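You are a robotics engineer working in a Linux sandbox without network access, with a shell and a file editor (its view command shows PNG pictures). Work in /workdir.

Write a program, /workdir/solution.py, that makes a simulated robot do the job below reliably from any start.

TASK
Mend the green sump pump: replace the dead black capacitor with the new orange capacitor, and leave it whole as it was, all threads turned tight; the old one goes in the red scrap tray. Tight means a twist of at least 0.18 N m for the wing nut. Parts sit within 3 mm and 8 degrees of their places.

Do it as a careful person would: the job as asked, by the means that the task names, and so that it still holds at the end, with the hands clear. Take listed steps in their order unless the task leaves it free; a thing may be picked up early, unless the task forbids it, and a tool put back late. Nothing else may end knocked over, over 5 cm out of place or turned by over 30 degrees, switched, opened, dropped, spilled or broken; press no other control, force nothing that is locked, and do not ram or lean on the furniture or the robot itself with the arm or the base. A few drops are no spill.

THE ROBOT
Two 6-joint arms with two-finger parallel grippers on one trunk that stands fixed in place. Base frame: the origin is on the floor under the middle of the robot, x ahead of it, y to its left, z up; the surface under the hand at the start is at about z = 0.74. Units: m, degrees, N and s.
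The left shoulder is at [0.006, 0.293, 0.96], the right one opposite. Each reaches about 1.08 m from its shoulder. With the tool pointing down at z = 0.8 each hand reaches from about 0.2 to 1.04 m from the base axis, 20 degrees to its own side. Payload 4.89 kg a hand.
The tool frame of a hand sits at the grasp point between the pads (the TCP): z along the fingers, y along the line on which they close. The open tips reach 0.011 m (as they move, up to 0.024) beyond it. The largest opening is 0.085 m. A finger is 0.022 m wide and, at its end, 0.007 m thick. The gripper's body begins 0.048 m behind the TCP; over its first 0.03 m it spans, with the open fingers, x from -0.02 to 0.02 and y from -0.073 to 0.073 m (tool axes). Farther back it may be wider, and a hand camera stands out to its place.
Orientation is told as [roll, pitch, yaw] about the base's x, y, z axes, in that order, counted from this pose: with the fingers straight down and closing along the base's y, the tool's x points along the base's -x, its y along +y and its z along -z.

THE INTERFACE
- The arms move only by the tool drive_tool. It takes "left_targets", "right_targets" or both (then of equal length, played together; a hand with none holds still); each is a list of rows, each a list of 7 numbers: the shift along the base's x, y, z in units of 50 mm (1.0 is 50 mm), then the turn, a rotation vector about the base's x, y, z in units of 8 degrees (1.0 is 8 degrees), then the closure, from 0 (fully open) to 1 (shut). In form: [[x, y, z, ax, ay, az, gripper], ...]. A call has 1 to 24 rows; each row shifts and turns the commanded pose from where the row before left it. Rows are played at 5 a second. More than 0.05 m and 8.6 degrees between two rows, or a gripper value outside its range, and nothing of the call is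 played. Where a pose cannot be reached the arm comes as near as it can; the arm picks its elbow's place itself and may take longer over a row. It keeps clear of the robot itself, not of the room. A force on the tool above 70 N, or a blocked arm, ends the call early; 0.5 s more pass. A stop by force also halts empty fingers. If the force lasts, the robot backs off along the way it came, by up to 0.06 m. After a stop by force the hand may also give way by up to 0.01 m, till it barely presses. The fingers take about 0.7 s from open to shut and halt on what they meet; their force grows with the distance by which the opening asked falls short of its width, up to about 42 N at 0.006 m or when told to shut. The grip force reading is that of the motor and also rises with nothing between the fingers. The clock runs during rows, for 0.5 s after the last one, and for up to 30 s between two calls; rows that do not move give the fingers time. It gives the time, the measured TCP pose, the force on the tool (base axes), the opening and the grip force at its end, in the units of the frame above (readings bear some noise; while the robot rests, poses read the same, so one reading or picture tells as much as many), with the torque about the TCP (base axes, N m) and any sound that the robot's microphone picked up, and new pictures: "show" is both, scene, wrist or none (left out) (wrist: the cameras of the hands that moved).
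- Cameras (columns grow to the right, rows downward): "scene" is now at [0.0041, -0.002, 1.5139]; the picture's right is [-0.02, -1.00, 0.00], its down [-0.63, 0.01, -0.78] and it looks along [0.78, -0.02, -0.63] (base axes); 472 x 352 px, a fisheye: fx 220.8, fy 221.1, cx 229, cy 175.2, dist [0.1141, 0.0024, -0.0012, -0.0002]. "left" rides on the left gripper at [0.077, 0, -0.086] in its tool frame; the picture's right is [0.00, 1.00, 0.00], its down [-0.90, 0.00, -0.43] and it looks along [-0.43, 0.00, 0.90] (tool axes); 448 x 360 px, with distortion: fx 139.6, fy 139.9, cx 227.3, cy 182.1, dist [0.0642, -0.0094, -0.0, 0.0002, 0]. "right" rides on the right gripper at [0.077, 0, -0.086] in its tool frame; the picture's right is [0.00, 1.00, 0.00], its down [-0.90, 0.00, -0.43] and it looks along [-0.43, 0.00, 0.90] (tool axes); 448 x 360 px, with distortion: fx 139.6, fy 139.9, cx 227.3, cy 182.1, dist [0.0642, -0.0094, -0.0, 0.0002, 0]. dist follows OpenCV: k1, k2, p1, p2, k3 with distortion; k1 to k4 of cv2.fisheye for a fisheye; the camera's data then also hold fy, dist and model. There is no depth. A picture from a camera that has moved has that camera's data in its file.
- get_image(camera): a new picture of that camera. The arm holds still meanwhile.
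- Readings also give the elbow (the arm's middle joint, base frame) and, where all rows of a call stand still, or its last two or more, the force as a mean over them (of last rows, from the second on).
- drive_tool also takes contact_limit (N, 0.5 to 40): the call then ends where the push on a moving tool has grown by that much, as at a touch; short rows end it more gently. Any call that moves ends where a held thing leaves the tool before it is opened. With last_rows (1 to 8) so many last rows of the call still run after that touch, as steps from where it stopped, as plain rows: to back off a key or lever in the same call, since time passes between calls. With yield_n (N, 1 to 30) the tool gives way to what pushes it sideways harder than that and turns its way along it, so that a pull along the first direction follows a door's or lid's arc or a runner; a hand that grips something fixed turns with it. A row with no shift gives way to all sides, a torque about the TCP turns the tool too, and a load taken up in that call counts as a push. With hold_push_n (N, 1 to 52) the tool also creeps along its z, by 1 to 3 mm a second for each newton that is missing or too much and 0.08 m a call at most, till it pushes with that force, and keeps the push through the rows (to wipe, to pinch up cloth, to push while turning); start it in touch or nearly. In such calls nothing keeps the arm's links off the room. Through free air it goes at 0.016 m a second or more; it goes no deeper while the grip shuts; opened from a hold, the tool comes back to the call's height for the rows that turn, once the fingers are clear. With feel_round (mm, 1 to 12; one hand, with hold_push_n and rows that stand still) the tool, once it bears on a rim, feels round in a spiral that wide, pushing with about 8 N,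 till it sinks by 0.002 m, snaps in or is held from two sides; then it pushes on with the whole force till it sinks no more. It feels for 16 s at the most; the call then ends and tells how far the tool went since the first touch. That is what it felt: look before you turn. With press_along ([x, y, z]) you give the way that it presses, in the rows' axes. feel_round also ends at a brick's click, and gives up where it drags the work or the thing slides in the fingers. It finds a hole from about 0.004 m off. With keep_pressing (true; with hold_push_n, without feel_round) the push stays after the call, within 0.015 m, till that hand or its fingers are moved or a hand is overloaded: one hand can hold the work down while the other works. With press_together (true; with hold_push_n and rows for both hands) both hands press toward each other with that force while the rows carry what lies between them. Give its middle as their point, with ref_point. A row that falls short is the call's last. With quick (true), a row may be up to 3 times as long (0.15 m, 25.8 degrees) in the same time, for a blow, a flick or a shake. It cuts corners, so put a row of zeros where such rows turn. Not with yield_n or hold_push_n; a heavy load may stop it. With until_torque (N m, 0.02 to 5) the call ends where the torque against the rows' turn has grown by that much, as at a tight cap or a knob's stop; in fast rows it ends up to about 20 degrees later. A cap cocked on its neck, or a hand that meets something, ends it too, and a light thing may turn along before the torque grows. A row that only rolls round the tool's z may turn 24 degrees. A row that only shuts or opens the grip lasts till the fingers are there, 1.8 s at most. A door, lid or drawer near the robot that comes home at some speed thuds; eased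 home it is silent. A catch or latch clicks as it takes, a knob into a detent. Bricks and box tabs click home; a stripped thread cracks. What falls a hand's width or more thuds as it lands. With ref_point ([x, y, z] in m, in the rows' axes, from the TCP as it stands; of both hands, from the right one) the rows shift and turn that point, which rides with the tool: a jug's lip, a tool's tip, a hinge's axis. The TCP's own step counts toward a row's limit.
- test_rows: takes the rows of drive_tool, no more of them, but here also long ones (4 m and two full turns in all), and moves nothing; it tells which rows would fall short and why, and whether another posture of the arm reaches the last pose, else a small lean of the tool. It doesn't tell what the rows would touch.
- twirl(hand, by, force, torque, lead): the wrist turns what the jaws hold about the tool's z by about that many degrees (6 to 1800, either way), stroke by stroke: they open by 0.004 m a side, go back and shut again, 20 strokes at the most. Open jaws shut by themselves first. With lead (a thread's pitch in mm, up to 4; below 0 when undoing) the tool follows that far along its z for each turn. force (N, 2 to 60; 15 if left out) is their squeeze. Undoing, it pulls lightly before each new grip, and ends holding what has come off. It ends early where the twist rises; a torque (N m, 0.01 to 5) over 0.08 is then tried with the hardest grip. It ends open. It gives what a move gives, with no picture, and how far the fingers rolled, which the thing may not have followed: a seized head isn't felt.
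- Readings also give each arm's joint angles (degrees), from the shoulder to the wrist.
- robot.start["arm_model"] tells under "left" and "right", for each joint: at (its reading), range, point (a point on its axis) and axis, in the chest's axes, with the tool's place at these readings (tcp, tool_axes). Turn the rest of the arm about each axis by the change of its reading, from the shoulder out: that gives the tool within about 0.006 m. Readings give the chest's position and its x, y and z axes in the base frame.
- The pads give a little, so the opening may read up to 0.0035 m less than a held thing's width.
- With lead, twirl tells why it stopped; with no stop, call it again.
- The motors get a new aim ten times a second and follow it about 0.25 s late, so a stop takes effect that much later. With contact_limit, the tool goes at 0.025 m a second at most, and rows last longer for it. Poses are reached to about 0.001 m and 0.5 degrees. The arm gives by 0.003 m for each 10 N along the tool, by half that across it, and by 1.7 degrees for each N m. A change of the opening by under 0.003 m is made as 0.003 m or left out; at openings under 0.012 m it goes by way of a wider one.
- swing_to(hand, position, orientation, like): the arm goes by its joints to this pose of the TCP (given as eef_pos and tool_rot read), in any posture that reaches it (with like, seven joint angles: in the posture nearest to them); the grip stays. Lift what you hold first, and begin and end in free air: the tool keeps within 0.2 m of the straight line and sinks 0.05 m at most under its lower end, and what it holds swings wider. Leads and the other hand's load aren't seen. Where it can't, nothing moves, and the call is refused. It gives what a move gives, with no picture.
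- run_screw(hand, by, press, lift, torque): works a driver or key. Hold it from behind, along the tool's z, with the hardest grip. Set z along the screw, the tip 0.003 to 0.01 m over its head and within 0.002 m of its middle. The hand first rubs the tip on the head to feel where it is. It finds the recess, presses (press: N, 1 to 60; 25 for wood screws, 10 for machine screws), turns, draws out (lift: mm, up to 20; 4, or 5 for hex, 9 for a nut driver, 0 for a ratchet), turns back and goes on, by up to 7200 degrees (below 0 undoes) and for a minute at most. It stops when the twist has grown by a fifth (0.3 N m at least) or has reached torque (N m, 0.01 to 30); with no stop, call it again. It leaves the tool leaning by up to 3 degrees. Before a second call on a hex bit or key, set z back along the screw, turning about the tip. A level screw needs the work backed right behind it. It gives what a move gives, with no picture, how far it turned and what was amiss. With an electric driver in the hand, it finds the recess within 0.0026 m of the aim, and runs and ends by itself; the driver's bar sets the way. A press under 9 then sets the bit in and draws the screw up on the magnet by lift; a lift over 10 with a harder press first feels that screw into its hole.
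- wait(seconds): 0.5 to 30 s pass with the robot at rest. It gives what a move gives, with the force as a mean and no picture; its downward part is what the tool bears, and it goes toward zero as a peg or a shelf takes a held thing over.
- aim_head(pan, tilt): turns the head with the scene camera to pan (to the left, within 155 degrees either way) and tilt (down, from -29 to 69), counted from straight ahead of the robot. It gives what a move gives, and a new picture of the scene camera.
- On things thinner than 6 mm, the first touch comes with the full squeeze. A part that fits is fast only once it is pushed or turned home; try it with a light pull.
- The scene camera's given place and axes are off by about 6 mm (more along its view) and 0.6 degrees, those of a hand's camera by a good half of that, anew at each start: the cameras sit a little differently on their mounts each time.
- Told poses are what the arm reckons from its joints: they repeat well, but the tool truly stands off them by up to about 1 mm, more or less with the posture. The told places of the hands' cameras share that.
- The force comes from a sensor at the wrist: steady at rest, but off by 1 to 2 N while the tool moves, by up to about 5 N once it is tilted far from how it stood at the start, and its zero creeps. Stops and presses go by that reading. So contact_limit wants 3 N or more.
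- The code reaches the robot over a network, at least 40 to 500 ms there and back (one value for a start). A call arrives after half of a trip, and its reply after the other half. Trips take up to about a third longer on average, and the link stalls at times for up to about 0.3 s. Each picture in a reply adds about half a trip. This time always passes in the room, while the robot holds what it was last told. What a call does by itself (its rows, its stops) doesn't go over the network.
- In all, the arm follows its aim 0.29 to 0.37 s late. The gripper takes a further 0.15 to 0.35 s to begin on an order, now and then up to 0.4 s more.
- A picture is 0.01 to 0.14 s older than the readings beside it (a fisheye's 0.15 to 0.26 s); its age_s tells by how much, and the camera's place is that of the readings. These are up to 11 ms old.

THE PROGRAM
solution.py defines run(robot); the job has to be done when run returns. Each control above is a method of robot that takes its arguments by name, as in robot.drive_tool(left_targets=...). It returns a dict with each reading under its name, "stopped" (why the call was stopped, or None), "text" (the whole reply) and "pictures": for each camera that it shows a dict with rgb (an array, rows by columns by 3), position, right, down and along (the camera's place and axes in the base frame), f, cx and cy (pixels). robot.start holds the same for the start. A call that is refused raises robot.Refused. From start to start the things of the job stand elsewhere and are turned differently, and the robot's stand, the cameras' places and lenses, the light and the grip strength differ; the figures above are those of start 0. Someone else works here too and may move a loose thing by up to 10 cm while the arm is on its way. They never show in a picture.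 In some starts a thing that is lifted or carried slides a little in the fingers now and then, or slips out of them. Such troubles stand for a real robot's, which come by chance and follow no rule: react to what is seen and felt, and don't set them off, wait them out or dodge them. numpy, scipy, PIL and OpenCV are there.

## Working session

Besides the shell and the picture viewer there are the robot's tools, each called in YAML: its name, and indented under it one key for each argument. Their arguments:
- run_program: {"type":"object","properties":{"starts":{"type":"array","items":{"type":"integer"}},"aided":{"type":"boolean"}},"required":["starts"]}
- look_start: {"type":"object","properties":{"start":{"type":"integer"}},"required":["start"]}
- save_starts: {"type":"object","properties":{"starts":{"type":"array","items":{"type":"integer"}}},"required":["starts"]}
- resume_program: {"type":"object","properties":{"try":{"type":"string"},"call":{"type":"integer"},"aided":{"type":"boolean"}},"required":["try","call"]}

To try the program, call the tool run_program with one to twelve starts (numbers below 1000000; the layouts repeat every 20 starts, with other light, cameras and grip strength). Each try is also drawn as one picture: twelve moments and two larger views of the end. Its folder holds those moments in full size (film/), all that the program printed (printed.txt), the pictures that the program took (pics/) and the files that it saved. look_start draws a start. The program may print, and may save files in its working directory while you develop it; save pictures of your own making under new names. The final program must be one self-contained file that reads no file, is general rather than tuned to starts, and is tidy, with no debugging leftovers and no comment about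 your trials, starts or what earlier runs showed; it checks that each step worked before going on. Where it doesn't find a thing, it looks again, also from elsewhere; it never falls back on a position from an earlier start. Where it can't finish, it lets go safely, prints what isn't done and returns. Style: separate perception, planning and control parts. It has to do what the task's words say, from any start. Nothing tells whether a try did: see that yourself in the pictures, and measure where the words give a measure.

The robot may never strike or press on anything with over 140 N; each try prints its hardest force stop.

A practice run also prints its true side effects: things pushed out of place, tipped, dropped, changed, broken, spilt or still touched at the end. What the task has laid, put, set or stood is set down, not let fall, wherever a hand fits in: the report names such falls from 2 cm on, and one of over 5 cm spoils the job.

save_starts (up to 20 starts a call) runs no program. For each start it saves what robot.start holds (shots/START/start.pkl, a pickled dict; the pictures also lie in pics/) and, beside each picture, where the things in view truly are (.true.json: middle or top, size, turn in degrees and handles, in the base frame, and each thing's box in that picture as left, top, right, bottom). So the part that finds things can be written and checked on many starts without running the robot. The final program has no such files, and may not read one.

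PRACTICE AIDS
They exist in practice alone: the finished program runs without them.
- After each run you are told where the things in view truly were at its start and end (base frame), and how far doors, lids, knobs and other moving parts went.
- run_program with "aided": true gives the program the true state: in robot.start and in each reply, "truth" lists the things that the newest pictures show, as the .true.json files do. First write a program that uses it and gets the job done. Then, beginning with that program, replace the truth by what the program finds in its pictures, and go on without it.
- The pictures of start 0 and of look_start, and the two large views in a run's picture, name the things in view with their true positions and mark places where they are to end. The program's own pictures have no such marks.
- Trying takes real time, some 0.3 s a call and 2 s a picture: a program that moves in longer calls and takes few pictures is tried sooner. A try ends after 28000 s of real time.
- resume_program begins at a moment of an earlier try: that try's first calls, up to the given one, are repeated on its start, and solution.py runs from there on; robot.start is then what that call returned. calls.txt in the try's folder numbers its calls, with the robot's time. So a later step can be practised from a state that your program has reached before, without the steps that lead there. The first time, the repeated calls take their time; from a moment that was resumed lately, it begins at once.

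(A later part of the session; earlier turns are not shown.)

```bash
cd /workdir; ls; ls src dev tmp | head -150; wc -l src/*
```

```text
dev
pics
runs
shots
solution.py
src
start0
tab.py
tmp
dev:
acc.py
all2.sh
base.py
cover.py
crops.py
dbg.py
ds.py
e1.py
endcheck.py
fin.py
inject.py
lab.py
lab_bar.py
lab_cap.py
lab_close.py
lab_cn.py
lab_cover.py
lab_mix.py
lab_new.py
lab_nut.py
lab_old.py
lab_seat.py
labds.py
looks.py
mc.py
mcc.py
mcr.py
merits.py
mk.sh
mkx.sh
mont.py
off.py
one.py
p0.py
per.py
prof.py
s176.py
s183.py
sagt.py
show.py
slides.py
srch.py
story.py
stub.py
sub.py
surv.py
t1.py
t10.py
t11.py
t12.py
t13.py
t14.py
t15.py
t16.py
t17.py
t18.py
t19.py
t2.py
t20.py
t21.py
t3.py
t4.py
t5.py
t6.py
t7.py
t8.py
t9.py
t_carry.py
x_drag.py
x_nut.py
x_res.py
xl.py

src:
a_head.py
b_perception.py
c_planning.py
d_arm.py
e_job.py

tmp:
a.png
a.txt
a1.txt
a2.txt
b.png
b.txt
c.png
c1.txt
c2.txt
c_nut 0.txt
c_nut 98.txt
cov.pkl
cov.py
cov2.pkl
cov2.py
cov3.py
cov4.py
end062.png
f250.png
final_A.py
final_B.py
fm.py
layouts.pkl
leaf.py
m1.png
mc0.pkl
mc1.pkl
merits0.pkl
merits1.pkl
newrows.pkl
nook.png
o_barF.png
o_barT.png
o_coverF.png
o_coverT.png
o_cushF.png
o_cushT.png
o_newF.png
o_nutF.png
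o_nutT.png
oldcue.pkl
oldcue.py
oldshape.py
or.pkl
or0.py
or1.py
or2.py
or_0.03,0.1,0.3,1.pkl
or_0.04,0.05,0.2,1.pkl
or_0.04,0.1,0.3,0.5.pkl
or_0.04,0.1,0.3,1.pkl
or_0.04,0.12,0.3,1,0.3,0.15,0.5,0.3.pkl
or_0.04,0.15,0.35,0,0.35,0.2,0.35,0.2.pkl
or_0.04,0.15,0.35,0.pkl
or_0.04,0.15,0.35,1,0.3,0.15,0.5,0.3.pkl
or_0.04,0.15,0.35,1,0.3,0.15.pkl
or_0.04,0.15,0.35,1,0.35,0.2,0.35,0.2.pkl
or_0.04,0.15,0.35,1,0.45,0.25,0.45,0.25.pkl
or_0.04,0.15,0.35,1.pkl
or_0.055,0.1,0.3,1.pkl
or_old.pkl
prof.png
rows_barF.pkl
rows_barT.pkl
rows_coverF.pkl
rows_coverT.pkl
rows_cushF.pkl
rows_cushT.pkl
  248 src/a_head.py
  374 src/b_perception.py
  462 src/c_planning.py
  144 src/d_arm.py
  714 src/e_job.py
 1942 total
```

```bash
cd /workdir; cat src/a_head.py src/b_perception.py
```

```text
"""Replaces the run capacitor of the sump pump and puts the pump together again.

The file has four parts: what is known of the robot and the pump, perception (pictures to poses),
planning (grasps, parking places, routes) and control (arm motions and the steps of the job).
Lengths are in metres and angles in degrees, in the robot's base frame unless said otherwise.
"""
from copy import copy
from dataclasses import dataclass, replace
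from itertools import chain, permutations, product

import cv2
import numpy as np
from scipy.spatial.transform import Rotation

# ======================================================================================
# Geometry
# ======================================================================================

UP = np.array([0.0, 0.0, 1.0])


def wrap(angle, period=360.0):
    return (angle + period / 2) % period - period / 2


def unit(angle):
    return np.array([np.cos(np.radians(angle)), np.sin(np.radians(angle)), 0.0])


def bearing(vector):
    return float(np.degrees(np.arctan2(vector[1], vector[0])))


def flat_distance(a, b):
    return float(np.hypot(a[0] - b[0], a[1] - b[1]))


def at_height(point, z):
    return np.array([point[0], point[1], z], float)


def about_z(angle):
    cos, sin, _ = unit(angle)
    return np.array([[cos, -sin, 0.0], [sin, cos, 0.0], [0.0, 0.0, 1.0]])


def attitude(yaw, tilt):
    """Axes of a part that is turned by yaw and has tipped that way by tilt."""
    cos, sin, _ = unit(tilt)
    return about_z(yaw) @ np.array([[cos, 0.0, sin], [0.0, 1.0, 0.0], [-sin, 0.0, cos]])


def tool_axes(yaw, lean=(0.0, 0.0)):
    """Axes of a tool that is rolled by yaw and whose fingers lean along the level vector lean."""
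    tilt = Rotation.from_rotvec([lean[1], -lean[0], 0.0], degrees=True).as_matrix()
    return tilt @ about_z(yaw) @ np.diag([-1.0, 1.0, -1.0])


def ring(radius, *heights, x=0.0, y=0.0):
    return np.array([(x, y, z) + radius * unit(angle) for z in heights for angle in range(0, 360, 20)])


def block(xs, ys, zs):
    return np.array(list(product(xs, ys, zs)), float)


# ======================================================================================
# What is known of the robot and of the pump
# ======================================================================================

TABLE = 0.74
FULL_OPENING = 0.085
ARM_AXIS = {'left': np.array([0.06, 0.42]), 'right': np.array([0.06, -0.42])}
SHOULDER, UPPER_ARM, FOREARM = 0.96, 0.425, 0.392
FOLDED = 0.154            # least distance from the shoulder to the forearm's end
PLINTH = np.array([0.18, 0.805])      # front and top of what the arms stand on
REST = {'left': np.array([0.36, 0.31, 1.17]), 'right': np.array([0.36, -0.31, 1.17])}
ROLL_RANGE = 168.0
WRIST = 0.242             # from the TCP back to the middle of the wrist
WRIST_ASIDE = 0.134       # from there to the plane of the arm


def fingertip_reach(opening):
    """How far the fingertips stand beyond the TCP."""
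    return float(np.interp(opening, [0, 0.015, 0.032, 0.05, 0.085], [0.024, 0.0243, 0.0235, 0.0207, 0.0108]))


@dataclass(frozen=True)
class Kind:
    """Measures of one kind of part. Its yaw is that of the axis along which the pads lie."""
    name: str
    height: float
    radius: float           # of its footprint
    period: float           # turn after which it looks the same; 0 for a round part
    width: float = 0.0      # between the pads
    tips: float = 0.0       # height of the fingertips over its foot when it is gripped
    opening: float = 0.0    # of the jaws on the way down
    seat: float = 0.0       # height of its foot over the table when it is in the pump
    entry: float = 0.0      # how far over that it first meets the pump
    play: float = 0.0       # a touch within this height of the seat means that it has gone in
    draw: float = 0.0       # straight lift that takes it clear of the pump
    press: float = 0.0      # N with which it is pushed home
    squeeze: float = 0.0    # opening that is asked to grip it; more than 0 for a part that gives


NUT = Kind('wing nut', 0.020, 0.016, 180, 0.0316, 0.0020, 0.048, 0.186, 0.006, 0.0025, 0.030)
COVER = Kind('cover', 0.0893, 0.080, 360, 0.0116, 0.0605, 0.066, 0.132, 0.060, 0.0120, 0.075, 8.0)
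BAR = Kind('clamp bar', 0.008, 0.040, 180, 0.0139, 0.0012, 0.034, 0.175, 0.008, 0.0055, 0.030, 34.0)
CAP = Kind('cushion cap', 0.013, 0.020, 0, 0.0389, 0.0015, 0.060, 0.162, 0.009, 0.0040, 0.045, 6.0, 0.036)
OLD = Kind('dead capacitor', 0.055, 0.015, 0, 0.0297, 0.0260, 0.050, 0.116, 0.020, 0.0100, 0.090)
NEW = Kind('new capacitor', 0.055, 0.015, 0, 0.0297, 0.0260, 0.050, 0.116, 0.020, 0.0100, 0.090, 14.0)
TRAY = Kind('scrap tray', 0.030, 0.088, 180)

STUD_CIRCLE = 0.068
STUD_TURNS = 6.0          # turns of a wing nut between tight and free
PITCH = 0.001
NUT_TIGHT = NUT.seat - STUD_TURNS * PITCH
TIGHT_TORQUE = 0.30       # N m, well over the 0.18 that is asked
DECK = COVER.seat         # height of the open pump's top
LID = 0.057               # height of the cover's flat top over its foot
TRAY_FLOOR = 0.004
TRAY_HALF = np.array([0.052, 0.067])

# The pump as upright cylinders (x, y, radius, top, bottom): strainer, volute, motor, flange, outlet, cord and posts.
PUMP = ((0.0, 0.0, 0.056, 0.028, 0.0), (0.0, 0.0, 0.062, 0.058, 0.028), (0.0, 0.0, 0.048, DECK, 0.058),
        (0.0, 0.0, 0.056, DECK, 0.110), (0.034, -0.061, 0.016, 0.060, 0.028), (0.045, -0.080, 0.023, 0.110, 0.028),
        (0.040, 0.066, 0.020, DECK, 0.0), (0.0, 0.033, 0.004, 0.187, DECK), (0.0, -0.033, 0.004, 0.187, DECK))
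NEXT_JOB = (0.0, 0.625, 0.25, 0.14, 0.0)                  # and the things of the job beside it
WORK_AREA = np.array([[-0.42, -0.50], [0.21, 0.355]])     # corners of this job's share of the bench, from the pump


@dataclass(frozen=True)
class Lying:
    """How a part that has tipped over is gripped, and turned toward upright."""
    along: float            # how far from its foot the jaws take it
    tips: float             # height of the fingertips over the floor
    pitches: tuple = ()     # of the hand, at the grip and at the release


# By kind and tilt. The dead capacitor looks much the same standing or lying, and this grip suits both.
LYING = {NUT: {98: Lying(0.015, -0.0008, (3.0, -62.0)), 180: Lying(0.016, 0.0005, (0.0, -45.0))},
         CAP: {90: Lying(0.009, 0.012, (35.0, -55.0)), 180: Lying(0.0065, 0.001, (35.0, -55.0))},
         NEW: {90: Lying(0.036, 0.004, (35.0, -55.0)), 180: Lying(0.022, 0.025, (35.0, -55.0))},
         OLD: {90: Lying(0.028, 0.004)}}

WING = ((0.0045, 0.002), (0.0075, 0.002), (0.0158, 0.0135), (0.0158, 0.020), (0.011, 0.020), (0.0045, 0.010))
EARS = [STUD_CIRCLE * unit(angle) + 0.048 * UP for angle in (30, 150, 270)]
HANDLE = ((0.033, LID), (0.030, 0.075), (0.020, 0.087), (0.008, 0.091))

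# Each part as convex pieces of one colour, from its foot up. The last gives its own colour.
SHAPES = {
    NUT: [('bore', ring(0.0028, 0.0)), ('brass', np.vstack([ring(0.0075, 0.0), ring(0.0055, 0.010)])),
          ('bore', ring(0.0028, 0.010)),
          *(('brass', np.vstack([block((-0.00175, 0.00175), [side * y], [z]) for y, z in WING])) for side in (1, -1))],
    COVER: [('any', np.vstack([ring(0.056, 0.0, LID), *(ear + ring(0.014, 0.0) for ear in EARS)])),
            *(('hole', ear + ring(0.0036, 0.0)) for ear in EARS),
            ('steel', ring(0.047, LID)),
            ('rust', np.vstack([block((-x, x), (-0.0055, 0.0055), [z]) for x, z in HANDLE])),
            ('white', block((-0.023, 0.023), (0.0095, 0.0375), [LID]))],
    BAR: [('white', np.vstack([ring(0.007, 0.008, x=x) for x in (-0.033, 0.033)]))],
    CAP: [('red', ring(0.0195, 0.0, 0.013))],
    OLD: [('any', ring(0.015, 0.0, 0.060)), ('black', ring(0.014, 0.005, 0.051))],
    NEW: [('orange', np.vstack([ring(0.0125, 0.0, 0.055), ring(0.015, 0.003, 0.052)]))],
    TRAY: [('red', block((-0.055, 0.0, 0.055), (-0.070, 0.0, 0.070), (0.0, 0.030)))],
}


def corners(kind, own=False):
    """All corners of a part's shape, or only those of the pieces that have its own colour."""
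    return np.vstack([piece for name, piece in SHAPES[kind] if not own or name == SHAPES[kind][-1][0]])


def foot_height(kind, axes):
    """Height over the floor of the foot of a part that rests on it with these axes."""
    return max(0.0, -(corners(kind) @ axes[2]).min())


@dataclass(eq=False)
class Pose:
    """Where a thing of some kind is."""
    kind: Kind
    pos: np.ndarray = None        # middle of its foot
    yaw: float = 0.0
    tilt: float = 0               # toward its yaw, if it has tipped over

    @property
    def axes(self):
        return attitude(self.yaw, self.tilt)

    def point(self, along):
        """The point on its axis that is so far from its foot."""
        return self.pos + self.axes[:, 2] * along

    @property
    def corners(self):
        return self.pos + corners(self.kind) @ self.axes.T

    @property
    def middle(self):
        return self.point(self.kind.height / 2)

    @property
    def base(self):
        """The point under its middle on what it rests on."""
        return at_height(self.middle, self.pos[2] - foot_height(self.kind, self.axes))

    @property
    def top(self):
        return self.base[2] + max(self.kind.height, 2 * self.kind.radius if self.tilt % 180 else 0.0)

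    @property
    def aloft(self):
        """Tells whether it is in or on the pump, or on another part."""
        return self.base[2] > TABLE + 0.03

    @property
    def period(self):
        return 360 if self.tilt % 180 else self.kind.period


@dataclass(eq=False)
class Part(Pose):
    """A part, where it was last seen, and where it belongs in the pump."""
    home: np.ndarray = None
    fitted: bool = False
    turns: float = 0.0            # of a wing nut, counted from tight

    @property
    def stranded(self):
        """Tells whether it has fallen on the pump or on another part."""
        return self.aloft and not self.fitted

    def adopt(self, pose):
        self.pos, self.yaw, self.tilt = pose.pos, pose.yaw, pose.tilt


class Failure(Exception):
    """The job can't be finished."""


class Mishap(Exception):
    """A step went wrong and may be tried again."""


class Blocked(Mishap):
    """A part is where it was seen, but has to be gripped in another way."""


# ======================================================================================
# Perception
# ======================================================================================

def ramp(value, low, high):
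    return np.clip((value - low) / (high - low), 0.0, 1.0)


def local_median(values, low, high, window):
    return low + (high - low) / 255 * cv2.medianBlur(np.uint8(ramp(values, low, high) * 255), int(window) | 1)


def correlation(one, other):
    return float(cv2.matchTemplate(one, other, cv2.TM_CCOEFF_NORMED)[0, 0])


@dataclass
class Tones:
    """How much redder, yellower and lighter than the wood each pixel is, and the wood around it."""
    red: np.ndarray
    yellow: np.ndarray
    light: np.ndarray
    glare: np.ndarray       # lightness of the surroundings
    cast: np.ndarray        # red and yellow of the surroundings
    scale: float            # pixels to a metre on the table


def faded(t):
    """How much a pixel lacks the warm colour of the surface around it, be that the wood or the red tray."""
    likeness = ramp(t.red + t.yellow - t.cast, -0.02, -0.13) * ramp(t.red - t.yellow, -0.12, -0.04)
    for outline in cv2.findContours(np.uint8(t.red > 0.25), cv2.RETR_EXTERNAL, cv2.CHAIN_APPROX_SIMPLE)[0]:
        if cv2.contourArea(outline) > 500:
            inside = cv2.fillConvexPoly(np.zeros(t.red.shape, np.uint8), cv2.convexHull(outline), 1) > 0
            likeness[inside] = ramp(t.red[inside] / np.percentile(t.red[inside], 60), 0.8, 0.45)
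    return likeness


def orange(t):
    """How orange a pixel is. Glare and white print count as well, where they lie next to orange."""
    not_red = ramp(t.red - t.yellow, 0.45, 0.25)
    plain = ramp(t.red + 0.22 * t.light + 0.1 * t.yellow, 0.10, 0.34) * ramp(t.yellow, 0.0, 0.10) * not_red
    shine = ramp(t.light - t.glare + t.red + t.yellow, 0.15, 0.35) * not_red
    disc = cv2.getStructuringElement(cv2.MORPH_ELLIPSE, (int(0.04 * t.scale) | 1,) * 2)
    return np.maximum(plain, np.minimum(shine, cv2.dilate(plain, disc)))


# How much a pixel looks like each colour, from 0 to 1.
COLOURS = {
    'brass': lambda t: ramp(t.yellow - t.red + 0.2 * np.maximum(t.light, 0), 0.05, 0.30)
    * ramp(t.red + 0.22 * t.light, 0.24, 0.14) * ramp(t.red, -0.30, -0.18),
    'bore': lambda t: 1 - COLOURS['brass'](t),
    'orange': orange,
    'red': lambda t: ramp(t.red, 0.12, 0.48) * ramp(t.yellow, 0.25, 0.12),
    'green': lambda t: ramp(t.red - t.yellow, -0.12, -0.36) * ramp(t.red, -0.15, -0.28),
    'white': lambda t: ramp(t.light - t.glare, -0.05, 0.55) * ramp(np.abs(t.red - t.yellow), 0.30, 0.15),
    'steel': lambda t: ramp(t.red + t.yellow, -0.02, -0.26) * ramp(t.light, -1.0, -0.7),
    'rust': lambda t: 1 - COLOURS['steel'](t),
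    'black': faded,
    'any': lambda t: np.full(t.red.shape, 0.5),
    'hole': lambda t: ramp(t.light, -0.1, -1.1),
    'wood': lambda t: ramp(np.abs(t.red - t.yellow), 0.10, 0.06) * ramp(np.abs(t.red + t.yellow + 0.05), 0.28, 0.22)
    * ramp(np.abs(t.light - t.glare + 0.1), 0.55, 0.45),
}
LEAST_QUALITY = {NUT: 0.30, COVER: 0.28, BAR: 0.40, CAP: 0.50, OLD: 0.42, NEW: 0.40, TRAY: 0.50}


class View:
    """One picture: its camera, and its colours relative to the wood of the table."""

    def __init__(self, picture, shift=0.0):
        self.origin = np.asarray(picture['position'], float) + shift
        self.axes = np.array([picture['right'], picture['down'], picture['along']], float).T
        self.focal = np.array([picture['f'], picture.get('fy', picture['f'])], float)
        self.middle = np.array([picture['cx'], picture['cy']], float)
        terms = np.append(picture.get('dist', []), np.zeros(5))
        if picture.get('model') == 'fisheye':
            self.angles = np.linspace(0.0, 1.5, 400)
            slope, terms = self.angles, terms[:4]
        else:
            self.angles = np.linspace(0.0, 1.15, 400)
            slope, terms = np.tan(self.angles), terms[[0, 1, 4]]
        self.radii = np.maximum.accumulate(slope * np.polyval([*terms[::-1], 1.0], slope ** 2))
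        logs = np.log(cv2.GaussianBlur(np.asarray(picture['rgb'], np.float32), (0, 0), 0.6) + 8)
        self.size = np.array(logs.shape[1::-1])
        tones = np.dstack([logs[..., 0] - logs[..., 1], logs[..., 1] - logs[..., 2], logs.mean(axis=2)])
        red, yellow, light = np.moveaxis(tones - self._wood(tones), 2, 0)
        scale = self.focal[0] / max(self.origin[2] - TABLE, 0.1)
        self.tones = Tones(red, yellow, light, local_median(light, -0.1, 0.9, 71),
                           local_median(red + yellow, -0.3, 0.1, 0.11 * scale), scale)
        self._maps, self._kept = {}, np.ones(red.shape)

    def _wood(self, tones):
        pixels = np.mgrid[4:self.size[0]:8, 4:self.size[1]:8].reshape(2, -1).T
        x, y, _ = self.on_plane(pixels, TABLE).T
        samples = tones[pixels[:, 1], pixels[:, 0]]
        lit = samples[:, 2] > np.percentile(samples[:, 2], 75) - 0.8
        on_table = lit & (np.abs(x - 0.68) < 0.33) & (np.abs(y) < 0.45)
        return np.median(samples[on_table if on_table.sum() > 40 else lit], axis=0)

    def project(self, points):
        local = (points - self.origin) @ self.axes
        aside = np.maximum(np.hypot(local[..., 0], local[..., 1]), 1e-9)
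        radius = np.interp(np.arctan2(aside, local[..., 2]), self.angles, self.radii)
        return self.middle + self.focal * local[..., :2] * (radius / aside)[..., None]

    def rays(self, pixels):
        offset = (pixels - self.middle) / self.focal
        radius = np.maximum(np.linalg.norm(offset, axis=-1, keepdims=True), 1e-9)
        angle = np.interp(radius, self.radii, self.angles)
        return np.concatenate([offset / radius * np.sin(angle), np.cos(angle)], axis=-1) @ self.axes.T

    def on_plane(self, pixels, z):
        rays = self.rays(pixels)
        return self.origin + rays * (z - self.origin[2]) / np.minimum(rays[..., 2:], -1e-3)

    def outline(self, points):
        return cv2.convexHull(self.project(points).astype(np.float32))

    def area(self, points):
        return cv2.contourArea(self.outline(points))

    def hides(self, points, point):
        """Tells whether a thing with these corners covers that point in the picture."""
        return cv2.pointPolygonTest(self.outline(points), self.project(point).tolist(), False) > 0

    def without(self, points):
        """This view, with no colour where a thing with these corners is."""
        view = copy(self)
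        view._maps = {}
        view._kept = cv2.fillConvexPoly(self._kept.copy(), np.int32(np.rint(self.outline(points))), 0.0)
        return view

    def colour(self, name):
        if name not in self._maps:
            likeness = np.float32(COLOURS[name](self.tones) * self._kept)
            self._maps[name] = cv2.GaussianBlur(likeness, (0, 0), 0.7)
        return self._maps[name]

    def sample(self, values, points):
        """Values of a map at a grid of points."""
        return cv2.remap(np.float32(values), np.float32(self.project(points)), None, cv2.INTER_LINEAR)

    def shows(self, name, points):
        """Tells for each point whether the picture has that colour where the point would be."""
        pixels = np.rint(self.project(points)).astype(int)
        inside = np.all((pixels >= 0) & (pixels < self.size), axis=-1)
        column, row = np.moveaxis(np.clip(pixels, 0, self.size - 1), -1, 0)
        return inside & (self.colour(name)[row, column] > 0.5)

    def blobs(self, name):
        """Middles and areas of the patches that have that colour."""
        mask = cv2.morphologyEx((self.colour(name) > 0.45).astype(np.uint8), cv2.MORPH_CLOSE, np.ones((3, 3)))
        _, _, stats, middles = cv2.connectedComponentsWithStats(mask)
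        return zip(middles[1:], stats[1:, cv2.CC_STAT_AREA])


@dataclass(eq=False)
class Sighting(Pose):
    """A part as a picture shows it."""
    quality: float = 0.0        # how well it stands out
    agreement: float = 0.0      # how well its outline fits
    eye: np.ndarray = None      # where the camera was

    @property
    def foot_shows(self):
        return bool((self.eye - self.middle) @ self.axes[:, 2] < 0)


class Match:
    """Draws a shape into a patch of a picture, and rates how well the colours agree."""

    def __init__(self, view, kind, tilt, points):
        shape = SHAPES[kind][::-1] if tilt > 135 else SHAPES[kind]
        shape = [piece for piece in shape if piece[0] != 'bore' or not 45 < tilt < 135]
        self.view, self.shape = view, shape
        self.names = list(dict.fromkeys(name for name, _ in SHAPES[kind][::-1]))
        self.vertices = np.vstack([vertices for _, vertices in shape])
        self.breaks = np.cumsum([len(vertices) for _, vertices in shape])[:-1]
        pixels = view.project(points)
        self.corner = pixels.min(axis=0) - 5
        extent = pixels.max(axis=0) + 5 - self.corner
        self.zoom = min(4.0, 260 / extent.max())
        warp = np.hstack([np.eye(2), -self.corner[:, None]]) * self.zoom
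        self.canvas = tuple(int(length) for length in extent * self.zoom)
        self.maps = [cv2.warpAffine(view.colour(name), warp, self.canvas, borderValue=0.4) for name in self.names]
        self.gains = [likeness - cv2.GaussianBlur(likeness, (0, 0), 3 * self.zoom) + 0.15 * (likeness - 0.5)
                      for likeness in self.maps]

    def draw(self, pos, axes):
        pixels = (self.view.project(pos + self.vertices @ axes.T) - self.corner) * self.zoom
        labels = np.full(self.canvas[::-1], 255, np.uint8)
        for (name, _), piece in zip(self.shape, np.split(np.rint(pixels * 16).astype(np.int32), self.breaks)):
            cv2.fillConvexPoly(labels, cv2.convexHull(piece), self.names.index(name), shift=4)
        return labels

    def score(self, pos, axes):
        labels = self.draw(pos, axes)
        return sum(float(gain[labels == k].sum()) for k, gain in enumerate(self.gains))

    def agreement(self, pos, axes):
        """Correlation between the picture and the shape, blurred as the camera would."""
        labels = self.draw(pos, axes)
        drawn = cv2.GaussianBlur((labels == 0).astype(np.float32), (0, 0), 1.2 * self.zoom)
        if 'steel' not in self.names:
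            return correlation(self.maps[0], drawn)
        # The cover's white label is small: it counts only against the cover, and with the steel around it.
        inside, steel = labels != 255, self.names.index('steel')
        lid = cv2.mean(self.maps[steel], np.uint8(labels == steel))[0]
        return (correlation(self.maps[0][inside], drawn[inside]) + lid) / 2 if inside.any() else 0.0

    def quality(self, pos, axes):
        """How much more of the shape's own colour there is within its outline than just around it."""
        inside = self.draw(pos, axes) == 0
        gap = cv2.distanceTransform((~inside).astype(np.uint8), cv2.DIST_L2, 3) / self.zoom
        around = (gap > 1.0) & (gap < 4.5)
        if not inside.any() or not around.any():
            return 0.0
        return float(self.maps[0][inside].mean() - self.maps[0][around].mean())


def climb(score, start, steps, halvings):
    """Pattern search for the highest score."""
    best, top = np.array(start, float), score(np.array(start, float))
    moves = [sign * move for move in np.diag(steps) if move.any() for sign in (1, -1)]
    for scale in 0.5 ** np.arange(halvings):
        for _ in range(6):
            before = top
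            for move in moves:
                value = score(best + move * scale)
                if value > top:
                    best, top = best + move * scale, value
            if top == before:
                break
    return top, best


def fit_part(view, kind, middle, floor, tilt):
    """Best pose, at this tilt and on a floor of this height, of a part whose own colour is seen about middle."""
    vertices, own = (corners(kind, own) @ attitude(0.0, tilt).T for own in (False, True))
    pivot = (own.min(axis=0) + own.max(axis=0)) / 2
    z = floor + foot_height(kind, attitude(0.0, tilt))
    x, y, _ = view.on_plane(middle, z + pivot[2])
    span = np.linalg.norm((vertices - pivot)[:, :2], axis=1).max()
    match = Match(view, kind, tilt, ring(1.1 * span + 0.010, floor, z + vertices[:, 2].max(), x=x, y=y))

    def pose(state):
        x, y, yaw, scale = state
        return np.array([x, y, z + pivot[2]]) - scale * about_z(yaw) @ pivot, scale * attitude(yaw, tilt)

    def score(state):
        return match.score(*pose(state)) if abs(state[3] - 1) < 0.1 else -np.inf

    period = Pose(kind, tilt=tilt).period
    turn = 8.0 if period else 0.0
    tries = [climb(score, (x, y, yaw, 1.0), (0.003, 0.003, turn, 0.0), 1) for yaw in range(0, max(period, 1), 30)]
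    tries = [climb(score, state, (0.0015, 0.0015, turn / 2, 0.04), 5)
             for _, state in sorted(tries, key=lambda found: -found[0])[:2]]
    _, state = max(tries, key=lambda found: found[0])
    pos, axes = pose(state)
    seen = Sighting(kind, at_height(pos, z), wrap(state[2]), tilt,
                    match.quality(pos, axes), match.agreement(pos, axes), view.origin)
    flipped = replace(seen, pos=seen.point(kind.height), yaw=wrap(seen.yaw + 180), tilt=180 - tilt)
    if kind is CAP:
        return seen if hollow_shows(view, seen) == seen.foot_shows else flipped
    return max(seen, flipped, key=lambda way: foot_marks(view, way)) if kind is NEW else seen


def hollow_shows(view, cap):
    """Tells whether the end of the cap that faces the camera is its hollow foot; its top is evenly lit."""
    rings = [ring(radius, 0.0 if cap.foot_shows else CAP.height) for radius in np.linspace(0.002, 0.0135, 5)]
    light = view.sample(view.tones.light, cap.pos + np.array(rings) @ cap.axes.T)
    return (light + np.roll(light, light.shape[1] // 2, axis=1)).std() > 0.06


def foot_marks(view, capacitor):
    """How plainly the picture shows the new capacitor's foot: its dark contacts if it stands, else its silver band."""
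    tones = view.tones
    if capacitor.tilt % 180:
        toward = bearing((capacitor.eye - capacitor.pos) @ capacitor.axes)
        arc = NEW.radius * np.array([unit(toward + angle) for angle in range(-40, 41, 10)])
        band = np.array([arc + UP * height for height in np.arange(0.001, 0.0101, 0.001)]) @ capacitor.axes.T
        return view.sample(tones.light / 2 - tones.red - tones.yellow, capacitor.pos + band).mean(axis=1).max()
    face = capacitor.pos + ring(0.006, 0.0)[None]
    return -view.sample(tones.light + tones.red, face).mean() if capacitor.foot_shows else 0.15


def looks_dark(view, seen):
    """Tells whether some of a capacitor is darker than the wood, as grey paper is not."""
    points = np.array([seen.pos + ring(0.012, height) @ seen.axes.T for height in np.linspace(0.008, 0.047, 6)])
    return np.percentile(view.sample(view.tones.light, points), 15) < -0.12


def sightings(view, part, near, radius):
    """Each way to see the part within radius of near, on a floor of that height. The likeliest is first."""
    kind = part.kind
    own = corners(kind, own=True)
    centre = (own.min(axis=0) + own.max(axis=0)) / 2
    middles = [view.project(near + about_z(part.yaw) @ centre)]
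    for middle, area in view.blobs(SHAPES[kind][-1][0]):
        spot = view.on_plane(middle, near[2] + centre[2])
        if flat_distance(spot, near) < radius + kind.radius and 0.2 < area / view.area(spot + own - centre) < 3.0:
            middles.append(middle)
    tilts = [0] if part.fitted else [0, *LYING.get(kind, ())]
    fits = [fit_part(view, kind, middle, near[2], tilt)
            for middle in middles if np.all((middle >= 0) & (middle < view.size)) for tilt in tilts]
    fits = [replace(seen, agreement=seen.agreement - 0.03 * (seen.tilt != part.tilt)) for seen in fits
            if seen.quality > LEAST_QUALITY[kind] and flat_distance(seen.middle, near) < radius
            and (kind is not OLD or looks_dark(view, seen))]
    return sorted(fits, key=lambda seen: flat_distance(seen.middle, near) - 0.05 * seen.quality - seen.agreement)


def best_pair(seen):
    """The two sightings from different places that bear each other out best, as (merit, better, other)."""
    def worth(sighting):
        return sighting.agreement + (sighting.quality - np.linalg.norm(sighting.pos - sighting.eye)) / 4

    pairs = [(0.6 * worth(a) + 0.4 * worth(b) - 5 * flat_distance(a.middle, b.middle), a, b)
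             for a, b in permutations(seen, 2)
             if np.linalg.norm(a.eye - b.eye) > 0.08 and a.tilt == b.tilt and np.linalg.norm(a.base - b.base) < 0.025]
    return max(pairs, key=lambda pair: pair[0], default=(0.0, None, None))


def triangulated(one, other):
    """The first sighting, moved along its line of sight to where that comes nearest to the other's."""
    rays = np.array([one.middle - one.eye, other.eye - other.middle]).T
    share = np.linalg.lstsq(rays, other.eye - one.eye, rcond=None)[0][0]
    return replace(one, pos=one.pos + (share - 1) * rays[:, 0])


def merged(best, best_axes, other, other_axes):
    """One sighting from two between which the hand has rolled, and the camera's offset in the tool's frame."""
    offset = np.append(np.linalg.solve((other_axes - best_axes)[:2, :2], (other.middle - best.middle)[:2]), 0.0)
    pos = at_height(best.pos - best_axes @ offset, best.pos[2])
    return replace(best, pos=pos, yaw=best.yaw + wrap(other.yaw - best.yaw, 180) / 2), offset


def find_pump(view):
    """Foot of the pump, roughly, from its green body; None if the picture doesn't show it."""
    fits = []
    for middle, area in view.blobs('green'):
        x, y, _ = view.on_plane(middle, TABLE + 0.04)
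        if 0.3 < x < 1.1 and abs(y) < 0.7:
            fits.append((abs(np.log(area / view.area(ring(0.045, TABLE, TABLE + 0.10, x=x, y=y)))), x, y))
    return np.array([*min(fits)[1:], TABLE]) if fits and min(fits)[0] < 0.9 else None


def stud_circle(studs):
    """Foot and yaw of the pump from the places of its three studs."""
    centre = at_height(np.mean(studs, axis=0), TABLE)
    return centre, bearing(sum(about_z(-120 * k) @ (stud - centre) for k, stud in enumerate(studs)))


def pump_pose(view, rough):
    """Foot and yaw of the closed pump, from its cover and wing nuts; None if the picture doesn't show them."""
    for cover in sightings(view, Part(COVER, fitted=True), rough + UP * COVER.seat, 0.10):
        studs = [cover.pos + STUD_CIRCLE * unit(cover.yaw - 90 + 120 * k) for k in range(3)]
        nuts = [sightings(view, Part(NUT, fitted=True), at_height(stud, TABLE + NUT_TIGHT), 0.015) for stud in studs]
        if all(nuts):
            return stud_circle([seen[0].pos for seen in nuts])
    return None


def sag(view, kind, pos, axes, down):
    """How far along down a held part is seen to be from the pose that it should have."""
    vertices = pos + corners(kind) @ axes.T
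    match = Match(view, kind, 0, np.vstack([vertices - 0.005 * down, vertices + 0.02 * down]))

    def score(state):
        return match.score(pos + state[0] * down + state[1] * axes[:, 1], axes)

    tries = [climb(score, (depth, 0.0), (0.002, 0.001), 4) for depth in (0.0, 0.006, 0.012)]
    return float(max(tries, key=lambda found: found[0])[1][0])
```

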